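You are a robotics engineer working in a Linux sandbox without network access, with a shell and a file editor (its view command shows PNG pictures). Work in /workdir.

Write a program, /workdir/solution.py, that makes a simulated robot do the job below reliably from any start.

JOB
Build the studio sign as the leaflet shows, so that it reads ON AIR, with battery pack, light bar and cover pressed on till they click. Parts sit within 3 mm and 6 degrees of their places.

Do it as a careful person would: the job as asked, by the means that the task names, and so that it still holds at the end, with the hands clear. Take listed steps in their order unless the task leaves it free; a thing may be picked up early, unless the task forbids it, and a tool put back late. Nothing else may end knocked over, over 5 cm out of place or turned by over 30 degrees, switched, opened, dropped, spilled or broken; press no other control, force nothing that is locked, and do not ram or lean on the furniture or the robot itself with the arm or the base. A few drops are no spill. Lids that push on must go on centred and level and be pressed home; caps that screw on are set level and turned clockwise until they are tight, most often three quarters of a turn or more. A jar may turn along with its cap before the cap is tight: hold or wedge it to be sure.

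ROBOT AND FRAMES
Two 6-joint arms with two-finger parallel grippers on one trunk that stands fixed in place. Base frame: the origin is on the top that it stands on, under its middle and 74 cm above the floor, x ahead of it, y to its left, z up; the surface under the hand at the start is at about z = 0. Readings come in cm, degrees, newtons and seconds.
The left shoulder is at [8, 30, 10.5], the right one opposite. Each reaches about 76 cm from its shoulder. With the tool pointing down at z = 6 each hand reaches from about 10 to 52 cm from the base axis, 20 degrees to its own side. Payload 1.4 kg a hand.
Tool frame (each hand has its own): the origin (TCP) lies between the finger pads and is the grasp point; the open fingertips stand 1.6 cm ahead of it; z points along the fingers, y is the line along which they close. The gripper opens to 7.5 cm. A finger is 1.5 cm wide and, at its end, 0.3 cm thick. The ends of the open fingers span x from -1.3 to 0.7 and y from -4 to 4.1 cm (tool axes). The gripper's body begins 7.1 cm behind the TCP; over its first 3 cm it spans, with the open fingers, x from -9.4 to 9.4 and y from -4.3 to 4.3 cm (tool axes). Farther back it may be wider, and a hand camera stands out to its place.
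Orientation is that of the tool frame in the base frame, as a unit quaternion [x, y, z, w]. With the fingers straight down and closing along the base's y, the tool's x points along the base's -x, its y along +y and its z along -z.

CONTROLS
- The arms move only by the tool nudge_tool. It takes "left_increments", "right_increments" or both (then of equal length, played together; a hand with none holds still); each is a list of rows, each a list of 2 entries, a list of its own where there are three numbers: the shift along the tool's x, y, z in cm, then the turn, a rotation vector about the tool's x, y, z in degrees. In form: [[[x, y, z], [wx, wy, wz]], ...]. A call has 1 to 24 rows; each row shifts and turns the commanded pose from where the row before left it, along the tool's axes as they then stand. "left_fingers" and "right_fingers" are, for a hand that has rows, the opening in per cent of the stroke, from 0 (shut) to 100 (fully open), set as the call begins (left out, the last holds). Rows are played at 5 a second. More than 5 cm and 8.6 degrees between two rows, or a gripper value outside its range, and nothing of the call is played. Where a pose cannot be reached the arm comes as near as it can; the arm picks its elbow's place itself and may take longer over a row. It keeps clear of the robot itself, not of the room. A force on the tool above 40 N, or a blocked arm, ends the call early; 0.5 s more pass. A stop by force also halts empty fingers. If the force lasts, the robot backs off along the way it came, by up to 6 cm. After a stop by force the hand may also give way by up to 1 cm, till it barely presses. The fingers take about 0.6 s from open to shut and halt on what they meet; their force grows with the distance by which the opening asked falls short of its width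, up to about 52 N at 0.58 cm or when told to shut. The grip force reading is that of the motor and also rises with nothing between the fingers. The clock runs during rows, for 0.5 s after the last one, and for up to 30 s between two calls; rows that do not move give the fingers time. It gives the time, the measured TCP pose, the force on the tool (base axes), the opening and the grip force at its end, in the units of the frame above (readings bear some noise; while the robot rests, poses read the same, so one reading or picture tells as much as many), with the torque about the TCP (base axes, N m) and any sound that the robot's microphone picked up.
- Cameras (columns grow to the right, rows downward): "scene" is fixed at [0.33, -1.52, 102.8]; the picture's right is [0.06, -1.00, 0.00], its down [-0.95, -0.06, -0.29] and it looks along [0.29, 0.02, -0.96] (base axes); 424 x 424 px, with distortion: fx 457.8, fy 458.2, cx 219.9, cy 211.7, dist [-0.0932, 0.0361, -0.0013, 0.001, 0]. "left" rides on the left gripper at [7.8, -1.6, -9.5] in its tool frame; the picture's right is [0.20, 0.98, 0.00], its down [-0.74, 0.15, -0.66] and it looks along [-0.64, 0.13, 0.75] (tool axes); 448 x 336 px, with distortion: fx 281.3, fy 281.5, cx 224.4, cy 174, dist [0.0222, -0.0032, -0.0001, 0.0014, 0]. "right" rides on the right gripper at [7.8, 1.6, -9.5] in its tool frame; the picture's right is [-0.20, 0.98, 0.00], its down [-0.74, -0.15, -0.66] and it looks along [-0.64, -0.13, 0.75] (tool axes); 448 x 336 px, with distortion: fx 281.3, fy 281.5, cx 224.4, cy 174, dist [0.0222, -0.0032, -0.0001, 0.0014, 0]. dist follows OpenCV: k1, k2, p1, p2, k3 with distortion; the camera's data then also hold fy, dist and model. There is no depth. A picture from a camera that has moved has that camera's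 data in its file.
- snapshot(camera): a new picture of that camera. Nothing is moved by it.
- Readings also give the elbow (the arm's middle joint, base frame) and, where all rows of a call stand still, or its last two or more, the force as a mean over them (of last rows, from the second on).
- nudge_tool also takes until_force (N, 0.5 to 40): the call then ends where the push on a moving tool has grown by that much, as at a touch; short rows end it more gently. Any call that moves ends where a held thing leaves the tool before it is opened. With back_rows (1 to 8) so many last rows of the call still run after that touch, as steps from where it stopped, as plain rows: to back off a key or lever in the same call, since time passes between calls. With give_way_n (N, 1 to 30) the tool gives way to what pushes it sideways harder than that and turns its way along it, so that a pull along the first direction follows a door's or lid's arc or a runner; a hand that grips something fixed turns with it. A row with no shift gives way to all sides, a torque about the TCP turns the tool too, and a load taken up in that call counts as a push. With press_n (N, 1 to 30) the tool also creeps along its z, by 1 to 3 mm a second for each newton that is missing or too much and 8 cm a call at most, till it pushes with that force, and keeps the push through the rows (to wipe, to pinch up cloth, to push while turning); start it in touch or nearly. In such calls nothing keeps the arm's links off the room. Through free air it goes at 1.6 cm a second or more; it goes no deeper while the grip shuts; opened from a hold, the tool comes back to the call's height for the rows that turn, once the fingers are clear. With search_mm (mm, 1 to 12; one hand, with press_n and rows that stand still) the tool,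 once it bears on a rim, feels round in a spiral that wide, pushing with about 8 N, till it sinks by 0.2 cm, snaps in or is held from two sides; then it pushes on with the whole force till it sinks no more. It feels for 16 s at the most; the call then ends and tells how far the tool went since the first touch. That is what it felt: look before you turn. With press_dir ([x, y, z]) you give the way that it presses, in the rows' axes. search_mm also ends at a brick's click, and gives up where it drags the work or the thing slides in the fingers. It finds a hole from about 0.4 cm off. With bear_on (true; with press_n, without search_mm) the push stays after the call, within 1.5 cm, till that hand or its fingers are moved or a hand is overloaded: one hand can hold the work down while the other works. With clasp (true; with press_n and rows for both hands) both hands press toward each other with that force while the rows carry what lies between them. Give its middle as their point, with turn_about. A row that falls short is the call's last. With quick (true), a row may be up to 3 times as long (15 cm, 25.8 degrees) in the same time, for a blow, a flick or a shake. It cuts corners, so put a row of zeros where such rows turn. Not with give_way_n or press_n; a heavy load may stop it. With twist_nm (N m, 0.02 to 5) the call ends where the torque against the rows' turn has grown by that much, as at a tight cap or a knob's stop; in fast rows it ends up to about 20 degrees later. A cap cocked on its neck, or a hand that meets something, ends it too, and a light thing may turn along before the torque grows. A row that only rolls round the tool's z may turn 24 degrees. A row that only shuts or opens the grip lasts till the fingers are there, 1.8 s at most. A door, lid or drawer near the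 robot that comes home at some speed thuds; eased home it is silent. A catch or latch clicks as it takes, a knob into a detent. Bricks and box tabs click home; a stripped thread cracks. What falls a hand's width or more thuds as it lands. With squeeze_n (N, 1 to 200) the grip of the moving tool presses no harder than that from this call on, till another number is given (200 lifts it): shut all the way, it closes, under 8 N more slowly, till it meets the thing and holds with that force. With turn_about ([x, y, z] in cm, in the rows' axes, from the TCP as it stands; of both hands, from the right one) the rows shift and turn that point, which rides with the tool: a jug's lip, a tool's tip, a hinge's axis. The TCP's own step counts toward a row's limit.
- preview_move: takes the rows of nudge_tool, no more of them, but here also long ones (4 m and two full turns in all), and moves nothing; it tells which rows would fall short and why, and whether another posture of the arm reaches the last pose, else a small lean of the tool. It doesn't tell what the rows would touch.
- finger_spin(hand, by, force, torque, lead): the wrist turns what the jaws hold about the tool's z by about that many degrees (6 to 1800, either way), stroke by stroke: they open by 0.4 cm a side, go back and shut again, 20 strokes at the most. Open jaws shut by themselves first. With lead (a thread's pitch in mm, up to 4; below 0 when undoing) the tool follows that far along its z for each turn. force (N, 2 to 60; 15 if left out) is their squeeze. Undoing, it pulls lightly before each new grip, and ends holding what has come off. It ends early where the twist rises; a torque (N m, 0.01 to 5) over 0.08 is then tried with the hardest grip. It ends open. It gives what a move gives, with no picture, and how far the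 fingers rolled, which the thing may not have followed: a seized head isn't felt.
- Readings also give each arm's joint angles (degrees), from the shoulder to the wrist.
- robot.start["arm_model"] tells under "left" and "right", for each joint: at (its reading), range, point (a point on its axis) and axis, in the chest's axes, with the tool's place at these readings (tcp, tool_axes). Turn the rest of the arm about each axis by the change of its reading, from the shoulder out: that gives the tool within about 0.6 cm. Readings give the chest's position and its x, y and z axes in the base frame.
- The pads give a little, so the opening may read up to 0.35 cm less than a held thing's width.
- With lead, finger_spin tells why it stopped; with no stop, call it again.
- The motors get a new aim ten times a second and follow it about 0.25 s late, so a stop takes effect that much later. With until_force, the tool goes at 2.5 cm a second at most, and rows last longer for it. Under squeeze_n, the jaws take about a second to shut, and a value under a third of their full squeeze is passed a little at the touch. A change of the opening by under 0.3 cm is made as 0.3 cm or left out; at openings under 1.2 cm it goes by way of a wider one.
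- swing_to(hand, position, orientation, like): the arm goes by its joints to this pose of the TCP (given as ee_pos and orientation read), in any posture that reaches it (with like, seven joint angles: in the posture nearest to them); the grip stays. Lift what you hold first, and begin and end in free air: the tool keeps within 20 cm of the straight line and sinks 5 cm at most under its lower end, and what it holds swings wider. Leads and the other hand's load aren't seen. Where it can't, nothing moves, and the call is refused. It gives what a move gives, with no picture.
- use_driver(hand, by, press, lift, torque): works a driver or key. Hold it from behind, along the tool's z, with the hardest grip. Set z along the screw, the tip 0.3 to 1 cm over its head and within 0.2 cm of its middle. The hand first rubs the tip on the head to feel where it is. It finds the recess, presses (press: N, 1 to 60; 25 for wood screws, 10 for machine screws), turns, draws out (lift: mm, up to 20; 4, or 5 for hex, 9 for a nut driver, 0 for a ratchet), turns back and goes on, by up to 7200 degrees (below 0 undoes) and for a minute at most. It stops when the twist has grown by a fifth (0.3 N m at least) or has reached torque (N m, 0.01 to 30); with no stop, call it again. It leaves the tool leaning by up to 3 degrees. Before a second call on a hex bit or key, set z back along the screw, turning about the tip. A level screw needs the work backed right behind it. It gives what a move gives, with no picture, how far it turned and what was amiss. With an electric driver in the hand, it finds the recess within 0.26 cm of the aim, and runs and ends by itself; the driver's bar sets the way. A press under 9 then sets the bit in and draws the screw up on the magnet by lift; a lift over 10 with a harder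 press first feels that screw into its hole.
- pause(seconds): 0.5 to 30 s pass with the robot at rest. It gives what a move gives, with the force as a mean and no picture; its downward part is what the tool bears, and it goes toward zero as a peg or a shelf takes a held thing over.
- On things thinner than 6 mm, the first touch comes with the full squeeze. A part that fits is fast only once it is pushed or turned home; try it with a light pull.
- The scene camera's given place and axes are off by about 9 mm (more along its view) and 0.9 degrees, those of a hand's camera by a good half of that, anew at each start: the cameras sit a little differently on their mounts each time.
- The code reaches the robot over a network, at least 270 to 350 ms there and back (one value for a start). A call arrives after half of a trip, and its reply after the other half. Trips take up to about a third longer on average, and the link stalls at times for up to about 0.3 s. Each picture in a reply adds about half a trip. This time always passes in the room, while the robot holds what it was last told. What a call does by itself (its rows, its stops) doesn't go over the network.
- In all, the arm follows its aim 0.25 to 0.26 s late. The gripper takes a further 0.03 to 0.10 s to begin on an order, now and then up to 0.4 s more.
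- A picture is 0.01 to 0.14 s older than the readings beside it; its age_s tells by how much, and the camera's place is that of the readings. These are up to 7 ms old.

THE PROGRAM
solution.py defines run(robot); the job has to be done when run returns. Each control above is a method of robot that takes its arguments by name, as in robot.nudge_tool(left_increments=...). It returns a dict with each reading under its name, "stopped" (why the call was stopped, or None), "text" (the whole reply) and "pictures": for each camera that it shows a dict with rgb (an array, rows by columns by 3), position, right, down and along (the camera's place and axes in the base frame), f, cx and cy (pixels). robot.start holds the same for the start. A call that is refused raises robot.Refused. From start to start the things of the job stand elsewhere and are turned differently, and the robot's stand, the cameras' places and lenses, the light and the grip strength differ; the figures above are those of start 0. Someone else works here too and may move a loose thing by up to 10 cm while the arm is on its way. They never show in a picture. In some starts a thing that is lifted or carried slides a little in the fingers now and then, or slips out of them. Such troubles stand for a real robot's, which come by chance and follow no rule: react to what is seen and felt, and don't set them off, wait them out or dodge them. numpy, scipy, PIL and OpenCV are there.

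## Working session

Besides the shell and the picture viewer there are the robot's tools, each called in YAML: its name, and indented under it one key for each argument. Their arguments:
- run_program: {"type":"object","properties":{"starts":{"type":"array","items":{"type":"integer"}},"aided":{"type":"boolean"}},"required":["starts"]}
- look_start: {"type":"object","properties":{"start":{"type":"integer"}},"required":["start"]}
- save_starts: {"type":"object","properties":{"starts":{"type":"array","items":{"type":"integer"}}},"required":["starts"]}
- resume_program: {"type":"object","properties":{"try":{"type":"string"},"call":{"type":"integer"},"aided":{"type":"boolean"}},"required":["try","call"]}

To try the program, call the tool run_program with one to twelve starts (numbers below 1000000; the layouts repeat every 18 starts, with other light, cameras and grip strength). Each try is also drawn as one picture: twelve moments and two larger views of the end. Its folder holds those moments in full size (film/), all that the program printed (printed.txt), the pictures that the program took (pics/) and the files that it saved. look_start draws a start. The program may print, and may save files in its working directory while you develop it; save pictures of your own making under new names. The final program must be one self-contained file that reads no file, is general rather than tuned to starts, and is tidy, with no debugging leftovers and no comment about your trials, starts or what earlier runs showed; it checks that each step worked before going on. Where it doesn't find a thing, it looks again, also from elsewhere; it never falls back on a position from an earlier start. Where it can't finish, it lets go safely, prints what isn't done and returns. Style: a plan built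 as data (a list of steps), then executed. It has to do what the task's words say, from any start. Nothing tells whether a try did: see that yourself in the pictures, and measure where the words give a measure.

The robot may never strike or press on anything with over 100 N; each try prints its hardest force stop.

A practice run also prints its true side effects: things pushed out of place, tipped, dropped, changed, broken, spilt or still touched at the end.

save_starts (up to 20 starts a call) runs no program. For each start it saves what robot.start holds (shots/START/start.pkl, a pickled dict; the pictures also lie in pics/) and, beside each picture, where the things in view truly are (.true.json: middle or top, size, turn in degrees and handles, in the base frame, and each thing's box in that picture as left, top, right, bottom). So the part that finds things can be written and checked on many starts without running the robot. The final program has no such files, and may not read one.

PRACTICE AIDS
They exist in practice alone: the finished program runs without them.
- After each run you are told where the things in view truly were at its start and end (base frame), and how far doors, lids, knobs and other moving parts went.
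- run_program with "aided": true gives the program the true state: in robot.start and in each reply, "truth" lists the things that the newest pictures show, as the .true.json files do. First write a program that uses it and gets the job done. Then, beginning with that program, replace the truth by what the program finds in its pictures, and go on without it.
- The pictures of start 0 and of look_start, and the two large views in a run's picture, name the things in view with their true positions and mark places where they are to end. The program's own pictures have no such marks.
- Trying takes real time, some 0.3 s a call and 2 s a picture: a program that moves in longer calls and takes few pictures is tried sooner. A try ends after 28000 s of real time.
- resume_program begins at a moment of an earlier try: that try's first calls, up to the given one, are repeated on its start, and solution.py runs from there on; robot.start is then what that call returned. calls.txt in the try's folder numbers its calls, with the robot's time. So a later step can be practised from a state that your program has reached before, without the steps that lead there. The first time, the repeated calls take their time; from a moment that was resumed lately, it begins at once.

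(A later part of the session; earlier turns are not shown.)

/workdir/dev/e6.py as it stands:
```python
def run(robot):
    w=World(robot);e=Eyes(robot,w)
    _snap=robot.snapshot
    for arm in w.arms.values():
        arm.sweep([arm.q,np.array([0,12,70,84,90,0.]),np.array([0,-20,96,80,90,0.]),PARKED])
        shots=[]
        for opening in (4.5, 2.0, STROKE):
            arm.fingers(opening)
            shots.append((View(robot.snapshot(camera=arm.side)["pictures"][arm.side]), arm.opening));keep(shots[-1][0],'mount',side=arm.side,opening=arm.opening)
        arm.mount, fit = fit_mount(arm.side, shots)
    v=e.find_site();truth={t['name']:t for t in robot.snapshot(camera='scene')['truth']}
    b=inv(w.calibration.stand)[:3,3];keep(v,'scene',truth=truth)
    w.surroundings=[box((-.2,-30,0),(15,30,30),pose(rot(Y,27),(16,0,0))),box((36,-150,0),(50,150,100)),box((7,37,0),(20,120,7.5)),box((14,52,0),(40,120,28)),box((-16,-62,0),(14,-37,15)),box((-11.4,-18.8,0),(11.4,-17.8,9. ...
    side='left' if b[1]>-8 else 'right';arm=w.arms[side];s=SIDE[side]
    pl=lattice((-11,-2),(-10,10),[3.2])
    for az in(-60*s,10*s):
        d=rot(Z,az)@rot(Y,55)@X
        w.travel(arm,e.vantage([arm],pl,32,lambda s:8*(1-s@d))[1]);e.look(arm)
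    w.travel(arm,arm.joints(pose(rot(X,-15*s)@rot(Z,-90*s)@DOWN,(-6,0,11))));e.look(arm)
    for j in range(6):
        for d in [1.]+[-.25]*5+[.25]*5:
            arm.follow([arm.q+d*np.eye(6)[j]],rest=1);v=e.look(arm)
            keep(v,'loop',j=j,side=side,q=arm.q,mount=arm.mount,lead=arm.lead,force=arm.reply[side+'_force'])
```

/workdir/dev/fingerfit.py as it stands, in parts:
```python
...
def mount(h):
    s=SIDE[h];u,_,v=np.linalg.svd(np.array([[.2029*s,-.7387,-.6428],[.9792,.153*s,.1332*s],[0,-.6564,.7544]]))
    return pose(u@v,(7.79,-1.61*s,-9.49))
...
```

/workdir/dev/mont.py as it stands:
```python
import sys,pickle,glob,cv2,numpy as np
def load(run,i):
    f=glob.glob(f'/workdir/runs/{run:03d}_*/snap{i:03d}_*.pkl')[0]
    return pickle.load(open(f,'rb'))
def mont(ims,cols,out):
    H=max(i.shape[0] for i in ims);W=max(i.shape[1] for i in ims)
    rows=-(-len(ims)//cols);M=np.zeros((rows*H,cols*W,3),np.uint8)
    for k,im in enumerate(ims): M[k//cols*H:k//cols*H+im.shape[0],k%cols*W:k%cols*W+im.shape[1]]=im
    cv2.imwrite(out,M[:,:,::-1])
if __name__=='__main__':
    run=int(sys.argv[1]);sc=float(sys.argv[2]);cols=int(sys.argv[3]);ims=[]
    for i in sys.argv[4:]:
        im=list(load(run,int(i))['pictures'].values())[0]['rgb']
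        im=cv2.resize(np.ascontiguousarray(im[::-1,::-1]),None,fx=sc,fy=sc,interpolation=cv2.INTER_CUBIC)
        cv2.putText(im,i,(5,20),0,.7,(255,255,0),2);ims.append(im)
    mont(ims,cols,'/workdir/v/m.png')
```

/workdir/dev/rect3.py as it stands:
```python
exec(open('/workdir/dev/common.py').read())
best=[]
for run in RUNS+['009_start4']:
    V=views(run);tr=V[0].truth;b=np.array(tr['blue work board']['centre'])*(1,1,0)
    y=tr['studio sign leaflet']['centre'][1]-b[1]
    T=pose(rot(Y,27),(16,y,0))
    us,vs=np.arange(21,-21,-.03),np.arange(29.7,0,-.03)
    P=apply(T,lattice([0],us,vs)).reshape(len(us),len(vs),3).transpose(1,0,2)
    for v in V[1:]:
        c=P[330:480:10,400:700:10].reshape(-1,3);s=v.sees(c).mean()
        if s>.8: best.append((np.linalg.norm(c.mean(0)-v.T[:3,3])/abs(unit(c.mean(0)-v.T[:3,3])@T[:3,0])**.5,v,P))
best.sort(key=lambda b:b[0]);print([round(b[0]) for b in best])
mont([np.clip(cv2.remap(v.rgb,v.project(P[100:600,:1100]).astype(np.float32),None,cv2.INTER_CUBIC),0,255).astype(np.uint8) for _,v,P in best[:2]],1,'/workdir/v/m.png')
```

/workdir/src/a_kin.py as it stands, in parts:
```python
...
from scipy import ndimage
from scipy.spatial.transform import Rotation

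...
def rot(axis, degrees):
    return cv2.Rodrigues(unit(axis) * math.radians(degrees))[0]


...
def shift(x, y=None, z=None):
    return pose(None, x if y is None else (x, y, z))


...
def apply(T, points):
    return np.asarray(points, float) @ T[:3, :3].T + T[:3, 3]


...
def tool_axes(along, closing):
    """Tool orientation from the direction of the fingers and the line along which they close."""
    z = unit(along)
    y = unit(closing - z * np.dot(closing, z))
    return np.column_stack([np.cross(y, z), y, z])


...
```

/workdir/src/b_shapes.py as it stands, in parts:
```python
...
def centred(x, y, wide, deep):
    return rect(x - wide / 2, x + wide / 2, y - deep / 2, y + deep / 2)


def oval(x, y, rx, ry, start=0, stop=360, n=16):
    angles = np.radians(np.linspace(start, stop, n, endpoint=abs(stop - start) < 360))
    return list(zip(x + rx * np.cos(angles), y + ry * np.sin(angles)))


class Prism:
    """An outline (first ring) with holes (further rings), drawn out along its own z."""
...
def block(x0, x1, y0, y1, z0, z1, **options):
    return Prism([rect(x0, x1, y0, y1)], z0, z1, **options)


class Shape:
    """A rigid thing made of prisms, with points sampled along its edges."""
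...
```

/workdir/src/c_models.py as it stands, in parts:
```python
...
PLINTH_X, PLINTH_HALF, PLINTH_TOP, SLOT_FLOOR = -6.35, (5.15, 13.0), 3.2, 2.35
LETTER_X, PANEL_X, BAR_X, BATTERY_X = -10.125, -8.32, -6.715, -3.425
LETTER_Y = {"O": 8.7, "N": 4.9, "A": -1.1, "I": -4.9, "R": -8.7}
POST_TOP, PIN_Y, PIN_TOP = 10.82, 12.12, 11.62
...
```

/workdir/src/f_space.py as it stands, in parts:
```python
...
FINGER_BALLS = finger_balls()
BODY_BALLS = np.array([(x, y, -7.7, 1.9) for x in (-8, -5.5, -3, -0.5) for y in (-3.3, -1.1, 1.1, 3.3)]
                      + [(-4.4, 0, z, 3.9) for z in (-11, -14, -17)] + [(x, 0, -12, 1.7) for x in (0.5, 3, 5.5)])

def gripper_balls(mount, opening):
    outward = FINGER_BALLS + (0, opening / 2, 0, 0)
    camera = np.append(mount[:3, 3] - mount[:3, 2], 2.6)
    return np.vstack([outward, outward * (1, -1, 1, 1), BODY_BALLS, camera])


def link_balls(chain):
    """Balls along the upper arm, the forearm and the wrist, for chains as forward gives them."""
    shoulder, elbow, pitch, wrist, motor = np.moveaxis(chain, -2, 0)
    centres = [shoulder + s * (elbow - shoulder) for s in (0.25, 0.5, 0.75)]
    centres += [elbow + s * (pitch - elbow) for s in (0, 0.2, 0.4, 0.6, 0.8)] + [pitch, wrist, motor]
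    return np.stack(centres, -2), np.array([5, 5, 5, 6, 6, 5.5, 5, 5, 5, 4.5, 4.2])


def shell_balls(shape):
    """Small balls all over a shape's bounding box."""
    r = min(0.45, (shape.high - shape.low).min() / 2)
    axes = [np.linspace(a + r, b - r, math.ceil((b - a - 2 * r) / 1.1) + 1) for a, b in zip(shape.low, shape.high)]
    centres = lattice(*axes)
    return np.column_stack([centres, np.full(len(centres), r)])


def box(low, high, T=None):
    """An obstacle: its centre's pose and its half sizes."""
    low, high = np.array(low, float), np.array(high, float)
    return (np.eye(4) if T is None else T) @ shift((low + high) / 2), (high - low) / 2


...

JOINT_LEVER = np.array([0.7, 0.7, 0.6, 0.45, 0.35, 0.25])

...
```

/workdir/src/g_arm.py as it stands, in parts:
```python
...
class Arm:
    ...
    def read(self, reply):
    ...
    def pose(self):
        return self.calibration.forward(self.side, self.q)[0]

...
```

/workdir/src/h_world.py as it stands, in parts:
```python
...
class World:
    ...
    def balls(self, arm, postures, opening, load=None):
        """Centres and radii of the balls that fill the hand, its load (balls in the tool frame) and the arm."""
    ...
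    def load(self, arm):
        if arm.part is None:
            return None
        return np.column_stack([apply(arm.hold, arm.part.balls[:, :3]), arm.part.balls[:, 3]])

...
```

View /workdir/v/m.png

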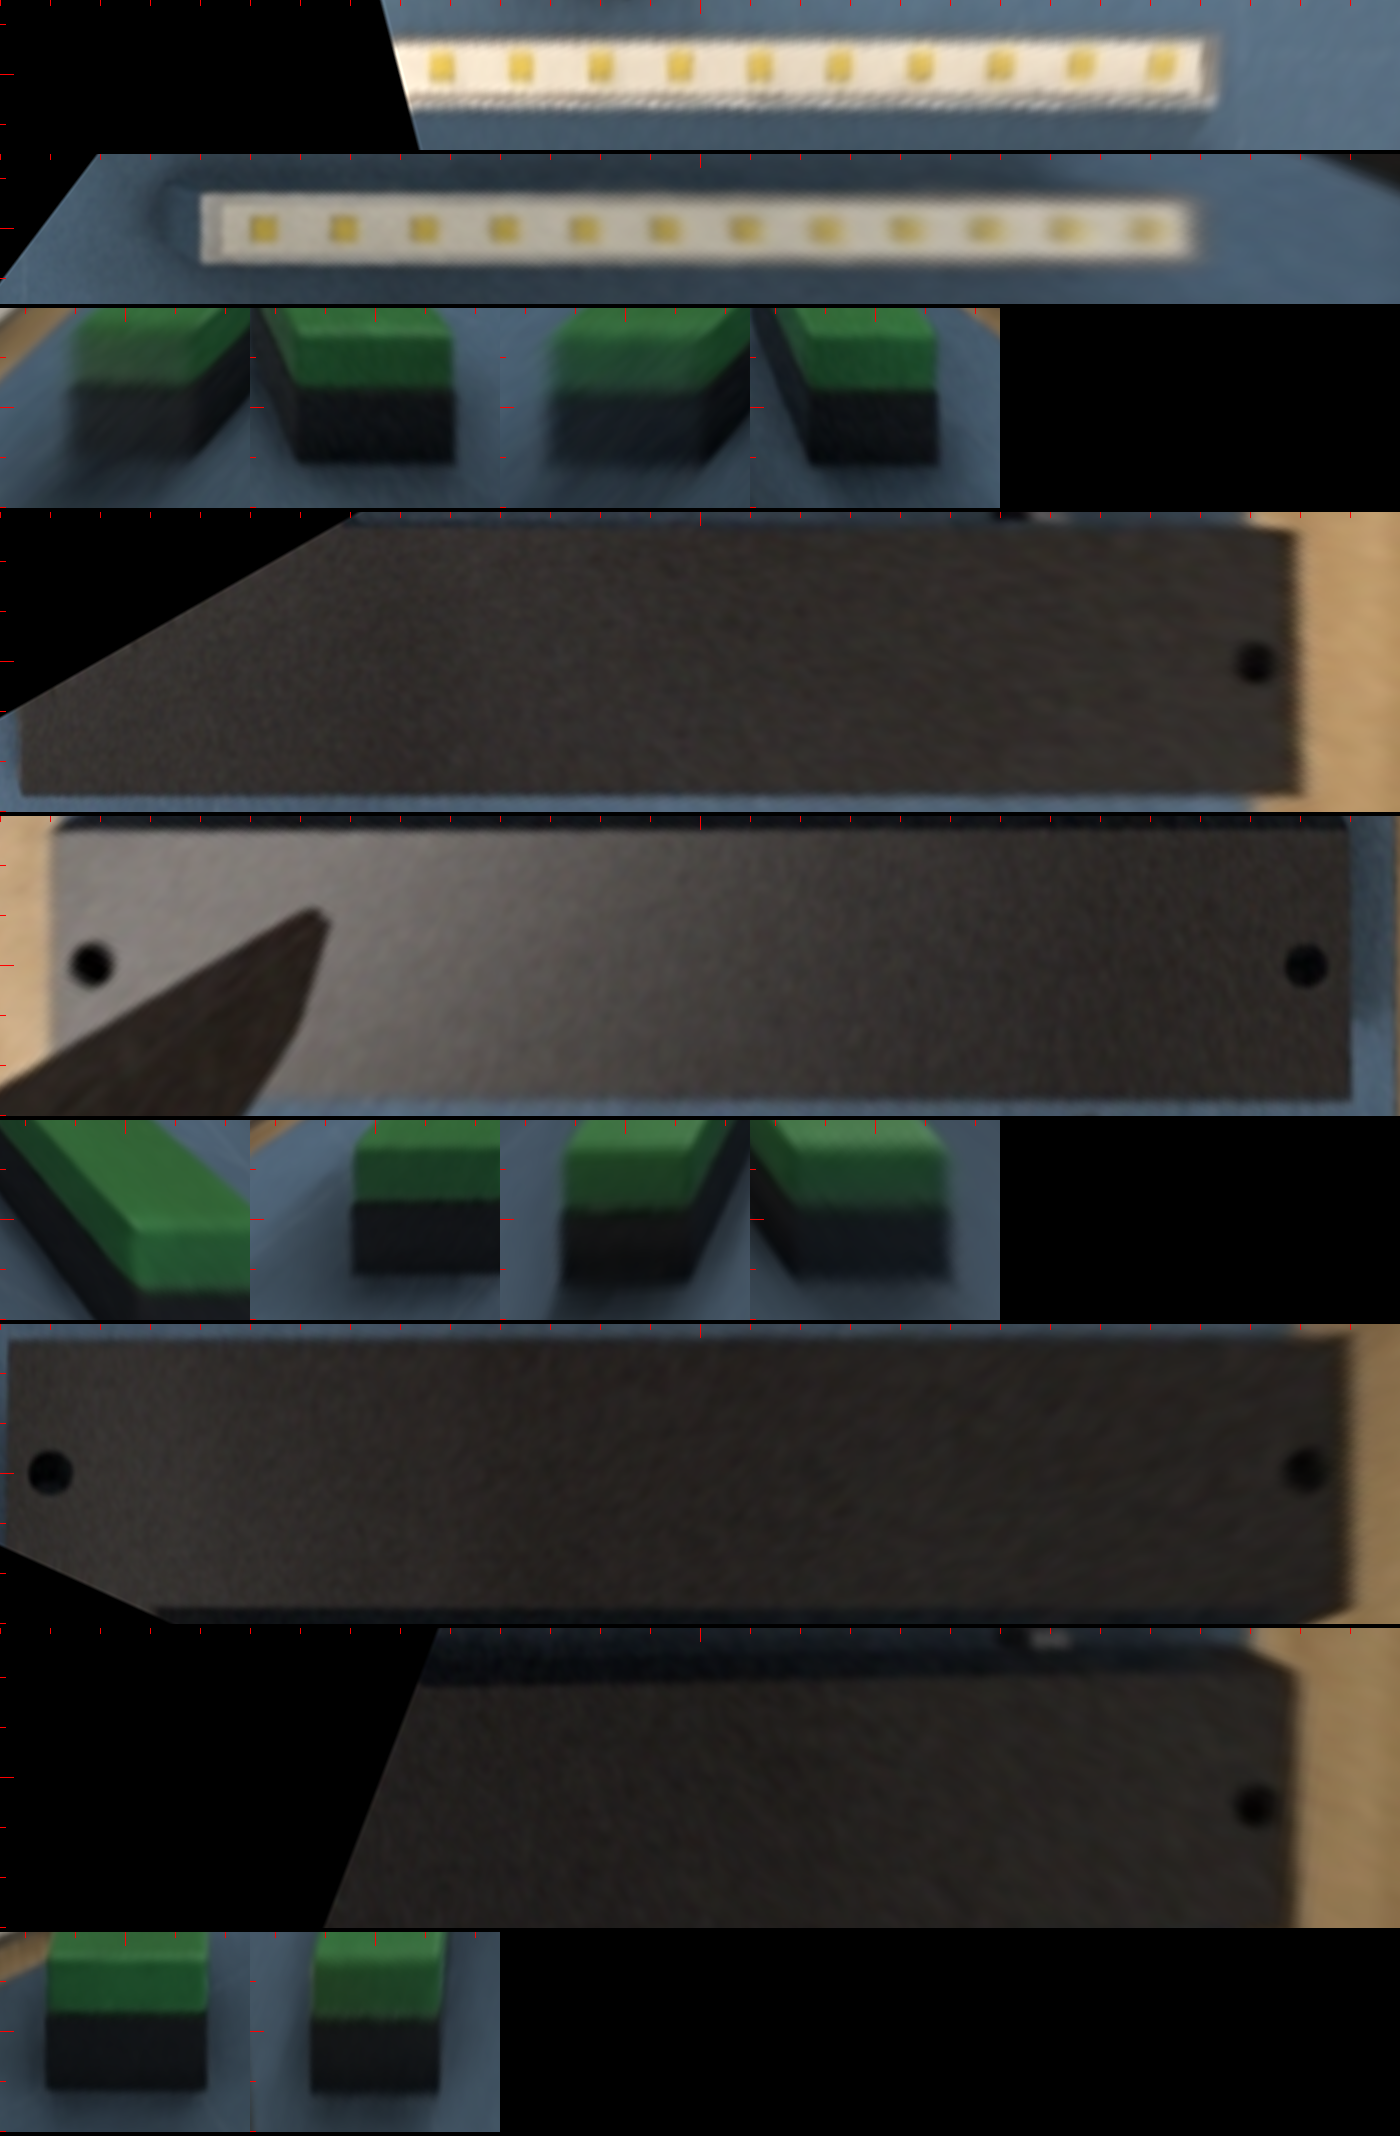

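```bash
cd /workdir; rm v/m.png; sed -i "s/    y=tr\['studio sign leaflet'\]/    if 'studio sign leaflet' not in tr: continue\n    y=tr['studio sign leaflet']/; s/np.arange(21,-21,-.03),np.arange(29.7,0,-.03)/np.arange(21,-21,-.03),np.arange(29.7,0,-.03)/" dev/rect3.py; python3 - <<'E'
exec(open('/workdir/dev/common.py').read())
ims=[]
for i in range(30):
    try: p=list(load(3,i)['pictures'].values())[0]
    except Exception: continue
    ims.append(cv2.putText(cv2.resize(p['rgb'],(224,168)),str(i),(3,15),0,.6,(255,255,0),2))
mont(ims,6,'/workdir/v/m.png')
E
```

```text
(no output)
```

View /workdir/v/m.png

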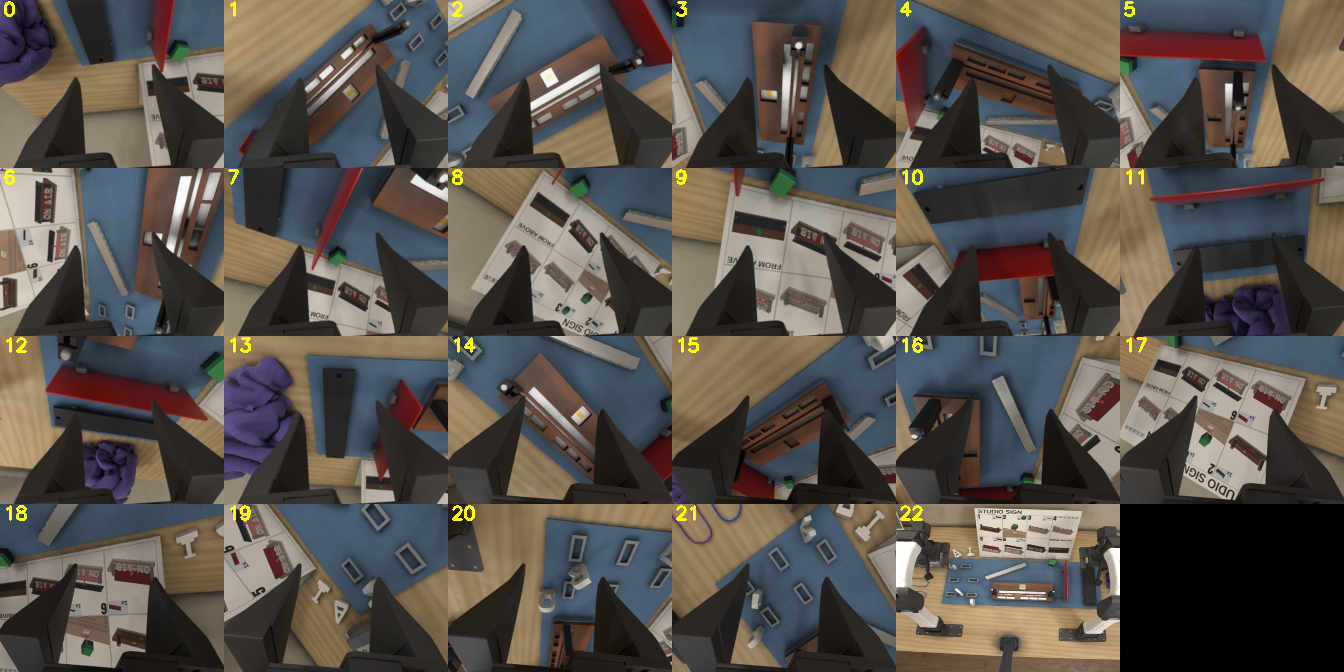

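```bash
cd /workdir; python3 - <<'E'
exec(open('/workdir/dev/common.py').read())
g=lambda i:list(load(3,i)['pictures'].values())[0]['rgb']
a=cv2.resize(g(18)[200:336,130:280][::-1,::-1].copy(),None,fx=4,fy=4,interpolation=cv2.INTER_CUBIC)
b=cv2.resize(g(17)[165:301,110:260][::-1,::-1].copy(),None,fx=4,fy=4,interpolation=cv2.INTER_CUBIC)
c=cv2.resize(g(2)[120:190,165:240].copy(),None,fx=7,fy=7,interpolation=cv2.INTER_CUBIC)
mont([a,b,c],3,'/workdir/v/m.png')
E
```

```text
(no output)
```

View /workdir/v/m.png

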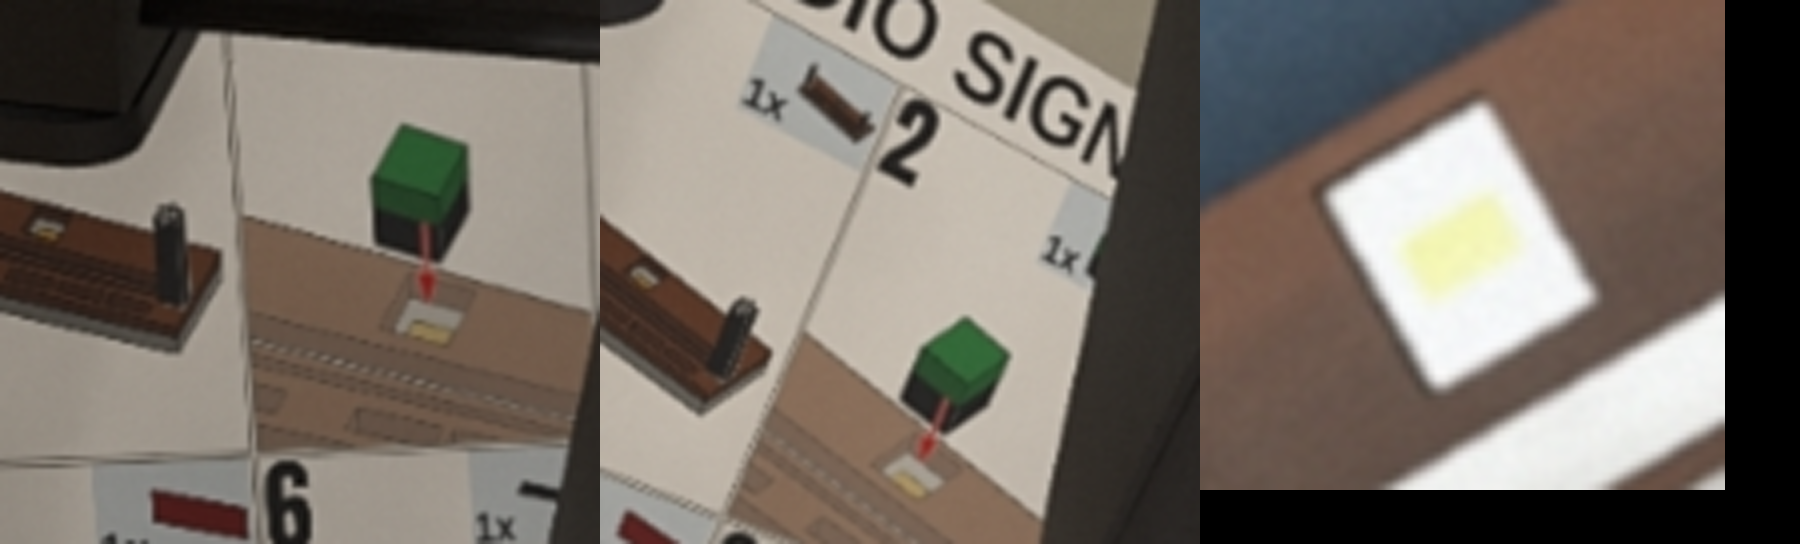

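```bash
cd /workdir; cat >> src/c_models.py <<'E'


# ---------------------------------------------------------------- the parts (origin: middle of the underside; x: length)

UPRIGHT, HALF_TURN = pose(rot(X, 90)), pose(rot(Z, 180))
FINGERTIP = np.array([-0.15, 0, 1.6])


class Grasp:
    """A way to hold a part: the tool's pose in the part's frame, the width between the pads and a cost."""

    def __init__(self, tip, along, closing, width, cost):
        self.T = pose(tool_axes(along, closing), tip) @ shift(-FINGERTIP)
        self.width, self.cost = width, cost


def fan(middle, depth, along, closing, width, cost, tilts=range(-45, 46, 15)):
    """Grasps that lean about their closing line, the fingertips reaching depth beyond middle."""
    found = []
    for sign in (-1, 1):
        for tilt in tilts:
            leaning = rot(sign * closing, tilt) @ along
            tip = np.array(middle, float) + depth * leaning - 0.6 * abs(math.sin(math.radians(tilt))) * along * (depth == 0)
            found.append(Grasp(tip, leaning, sign * closing, width, cost + ((tilt + 10) / 50) ** 2))
    return found


class Part:
    """A part of the sign: its model, how it may be held, where it belongs and where it is."""

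    def __init__(self, name, shape, seat, entry, grasps, reversible=True, clicks=False):
        self.name, self.shape, self.grasps, self.clicks = name, shape, grasps, clicks
        self.seats = [pose(rot(Z, turn), seat) for turn in (-90, 90)[:1 + reversible]]
        self.depth = entry - seat[2]
        self.middle = (shape.low + shape.high) / 2
        self.boxes = [box(shape.low, shape.high)]
        self.balls = shell_balls(shape)
        self.pose, self.seated = None, False


def squarish(rx, low, high, power, n):
    c, s = np.array(oval(0, 0, 1, 1, n=n)).T
    return list(zip(rx * np.sign(c) * np.abs(c) ** power, (low + high + (high - low) * np.sign(s) * np.abs(s) ** power) / 2))


def serif(height, side):
    return oval(0.72 * side, height, 0.36, 0.36, -90 * side, 180 - 90 * side, 5)


GLYPHS = {
    "O": [squarish(1.62, 1.05, 5.77, 0.74, 28), squarish(0.87, 1.76, 5.04, 0.68, 20)],
    "N": [[(-1.63, 1.15), (-0.87, 1.15), (-0.87, 4.34), (0.79, 1.15), (1.63, 1.15), (1.63, 5.77), (0.87, 5.77),
           (0.87, 2.6), (-0.78, 5.77), (-1.63, 5.77)]],
    "A": [[(-1.63, 1.15), (-0.85, 1.15), (-0.61, 2.04), (0.61, 2.04), (0.85, 1.15), (1.63, 1.15), (0.39, 5.77),
           (-0.39, 5.77)], [(-0.39, 2.82), (0.39, 2.82), (0, 4.39)]],
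    "I": [serif(1.5, 1) + [(0.38, 1.86), (0.38, 5.04)] + serif(5.4, 1)
          + serif(5.4, -1) + [(-0.38, 5.04), (-0.38, 1.86)] + serif(1.5, -1)],
    "R": [[(-1.63, 1.15), (-0.88, 1.15), (-0.88, 2.91), (-0.22, 2.91), (0.79, 1.15), (1.65, 1.15), (0.6, 2.99)]
          + oval(0.16, 4.34, 1.36, 1.43, -54, 90, 9) + [(-1.63, 5.77)],
          [(-0.88, 3.67)] + oval(0.09, 4.36, 0.68, 0.69, -90, 90, 7) + [(-0.88, 5.05)]]}
GLYPH_WAISTS = {"O": (3.4, 3.25), "N": (3.4, 3.25), "R": (4.2, 3.2), "I": (5.0, 2.15)}


def letter(name):
    shape = Shape([Prism(GLYPHS[name], -0.56, 0.56, UPRIGHT), block(-1.65, 1.65, -0.6, 0.6, 0, 1.15)], 0.25)
    grasps = fan((0, 0, 4.5), 1.4, -Z, Y, 1.15, 0, range(-60, 61, 15))
    for s in (-1, 1):
        grasps += fan((0, 0.35 * s, 0.6), 0, s * Y, X, 3.3, 0.5)
    if name in GLYPH_WAISTS:
        height, width = GLYPH_WAISTS[name]
        grasps += fan((0, 0, height), 0.8, -Z, X, width, 2, range(-60, 61, 15))
        for s in (-1, 1):
            grasps += fan((0, 0.35 * s, height), 0, s * Y, X, width, 2, (-30, -15, 0, 15, 30))
    else:
        grasps += fan((0, 0, 0.25), 0, -Z, X, 3.3, 3)
    return Part("letter " + name, shape, (LETTER_X, LETTER_Y[name], SLOT_FLOOR), PLINTH_TOP, grasps, name not in "NR")


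def mark(ring, z):
    return Prism([ring], z - 0.01, z, rims=(1,), uprights=False)


def battery_pack():
    shape = Shape([block(-1.3, 1.3, -1.6, 1.6, 0.25, 2.8), block(-1.1, 1.1, -1.4, 1.4, 0, 0.25, rims=(0,), uprights=False)],
                  0.25, [block(-1.3, 1.3, -1.6, 1.6, 0, 1.75, rims=(1,), uprights=False)])
    axes = ((X, 2.6), (Y, 3.2), (Z, 2.8))
    grasps = [grasp for along, _ in axes for s in (-1, 1) for closing, width in axes if closing is not along
              for grasp in fan((0, 0, 1.55), 0.1, s * along, closing, width, 0, range(-60, 61, 15))]
    return Part("battery pack", shape, (BATTERY_X, 0, SLOT_FLOOR), PLINTH_TOP, grasps, clicks=True)


def light_bar():
    shape = Shape([block(-10, 10, -0.7, 0.7, 0, 2.2)], 0.4,
                  [mark(centred(x, 0, 0.55, 0.55), 2.2) for x in np.arange(-8.8, 9, 1.6)])
    grasps = []
    for x in (-6, -3, 0, 3, 6):
        grasps += fan((x, 0, 1.1), 0, -Z, Y, 1.4, abs(x) / 2) + fan((x, 0, 1.1), 0, Z, Y, 1.4, abs(x) / 2, (-30, 0, 30))
        for s in (-1, 1):
            grasps += fan((x, 0.45 * s, 1.1), 0, s * Y, Z, 2.2, abs(x) / 6)
    return Part("light bar", shape, (BAR_X, 0, SLOT_FLOOR), PLINTH_TOP, grasps, clicks=True)


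def red_panel():
    grasps = [grasp for x in (-6, -3, 0, 3, 6) for grasp in fan((x, 0, 6.2), 0, -Z, Y, 0.4, abs(x) / 3, range(-60, 61, 15))]
    return Part("red panel", Shape([block(-11.35, 11.35, -0.2, 0.2, 0, 8.5)], 0.4), (PANEL_X, 0, SLOT_FLOOR), POST_TOP, grasps)


def sign_cover():
    shape = Shape([block(-13, 13, -2.7, 2.7, 0, 0.9)], 0.4, [mark(oval(s * PIN_Y, 0, 0.42, 0.42, n=10), 0.9) for s in (-1, 1)])
    grasps = [grasp for x in (-6, -3, 0, 3, 6) for z, cost in ((-0.35, 0), (0.2, 2))
              for grasp in fan((x, 0, z), 0, -Z, Y, 5.4, cost + abs(x) / 2)]
    return Part("cover", shape, (PANEL_X, 0, POST_TOP), PIN_TOP, grasps, clicks=True)
E
python3 - <<'E'
import re
p='/workdir/src/f_space.py';s=open(p).read()
s=s.replace('''def gripper_balls(mount, opening):
    outward = FINGER_BALLS + (0, opening / 2, 0, 0)
    camera = np.append(mount[:3, 3] - mount[:3, 2], 2.6)
    return np.vstack([outward, outward * (1, -1, 1, 1), BODY_BALLS, camera])
''','''def gripper_balls(mount, opening):
    outward = FINGER_BALLS + (0, opening / 2, 0, 0)
    camera = np.append(mount[:3, 3] - mount[:3, 2], 2.6)
    return np.vstack([outward, outward * (1, -1, 1, 1), BODY_BALLS, camera])


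def gripper_boxes(T, mount, opening):
    return [box((-9.9, -5, -9.6), (1.4, 5, -5.8), T), box((-8.2, -3.8, -19), (-0.6, 3.8, -9), T),
            box((-1, -1.7, -13.7), (7.2, 1.7, -10.3), T), box((-2.4, -2.4, -3.6), (2.4, 2.4, 1.2), T @ mount)] + [
        box((far, -wide, z - 2.6), (0.6, wide, z), T) for z, far, wide in
        ((1.7, -3.2, opening / 2 + 0.75), (-0.9, -5.6, opening / 2 + 1.8), (-3.5, -8, opening / 2 + 2.7))]


def link_boxes(chain):
    across = np.cross(Z, chain[2] - chain[0] + 1e-6)
    return [box((-r, -r, -r), (r, r, np.linalg.norm(b - a) + r), pose(tool_axes(b - a, across), a))
            for a, b, r in zip([chain[0] * (1, 1, 0), *chain], chain, (5, 4.5, 5, 4, 3.5))]
''')
s=s.replace('''JOINT_LEVER = ''','''def ball_gap(a, b):
    """The least gap between two sets of balls (rows of x, y, z, radius)."""
    return (cdist(a[:, :3], b[:, :3]) - a[:, 3:] - b[:, 3]).min()


def carried(T, balls):
    return np.column_stack([apply(T, balls[:, :3]), balls[:, 3]])


def screened(boxes, points, eye):
    """Which of the points the boxes hide from the eye."""
    hidden = np.zeros(len(points), bool)
    for T, half in boxes:
        start = (points - T[:3, 3]) @ T[:3, :3]
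        ray = (eye - points) @ T[:3, :3] + 1e-9
        a, b = (-half - start) / ray, (half - start) / ray
        hidden |= np.maximum(np.minimum(a, b).max(1), 0) < np.minimum(np.maximum(a, b).min(1), 1)
    return hidden


JOINT_LEVER = ''',1)
open(p,'w').write(s)
p='/workdir/src/a_kin.py';s=open(p).read()
s=s.replace("from scipy.spatial.transform","from scipy.spatial.distance import cdist\nfrom scipy.spatial.transform")
open(p,'w').write(s)
E
grep -n "band\|lead" src/g_arm.py | head -30; sed -n 1,12p runs/012_start3/calls.txt
```

```text
71:    """One arm. Its joints stick until the command leads them by a certain band, so every move adds that lead."""
77:        self.lead = np.zeros(6)
81:    def band(self):
87:        self.lead = np.clip(self.lead - (q - self.q), -self.band(), self.band())
114:        aims = [self.q + self.lead]
115:        before, band = self.q, self.band()
118:            aims.append(np.where(np.abs(change) > 0.01, q + np.sign(change) * band, aims[-1] + change))
128:            self.lead = self.lead + dense[batch[-1]] - dense[batch[0] - 1]
1 5.1 s nudge_tool
2 6.3 s nudge_tool
3 6.6 s snapshot
4 8.0 s nudge_tool
5 8.3 s snapshot
6 9.7 s nudge_tool
7 10.0 s snapshot
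8 15.6 s nudge_tool
9 16.8 s nudge_tool
10 17.1 s snapshot
11 18.5 s nudge_tool
12 18.8 s snapshot
```

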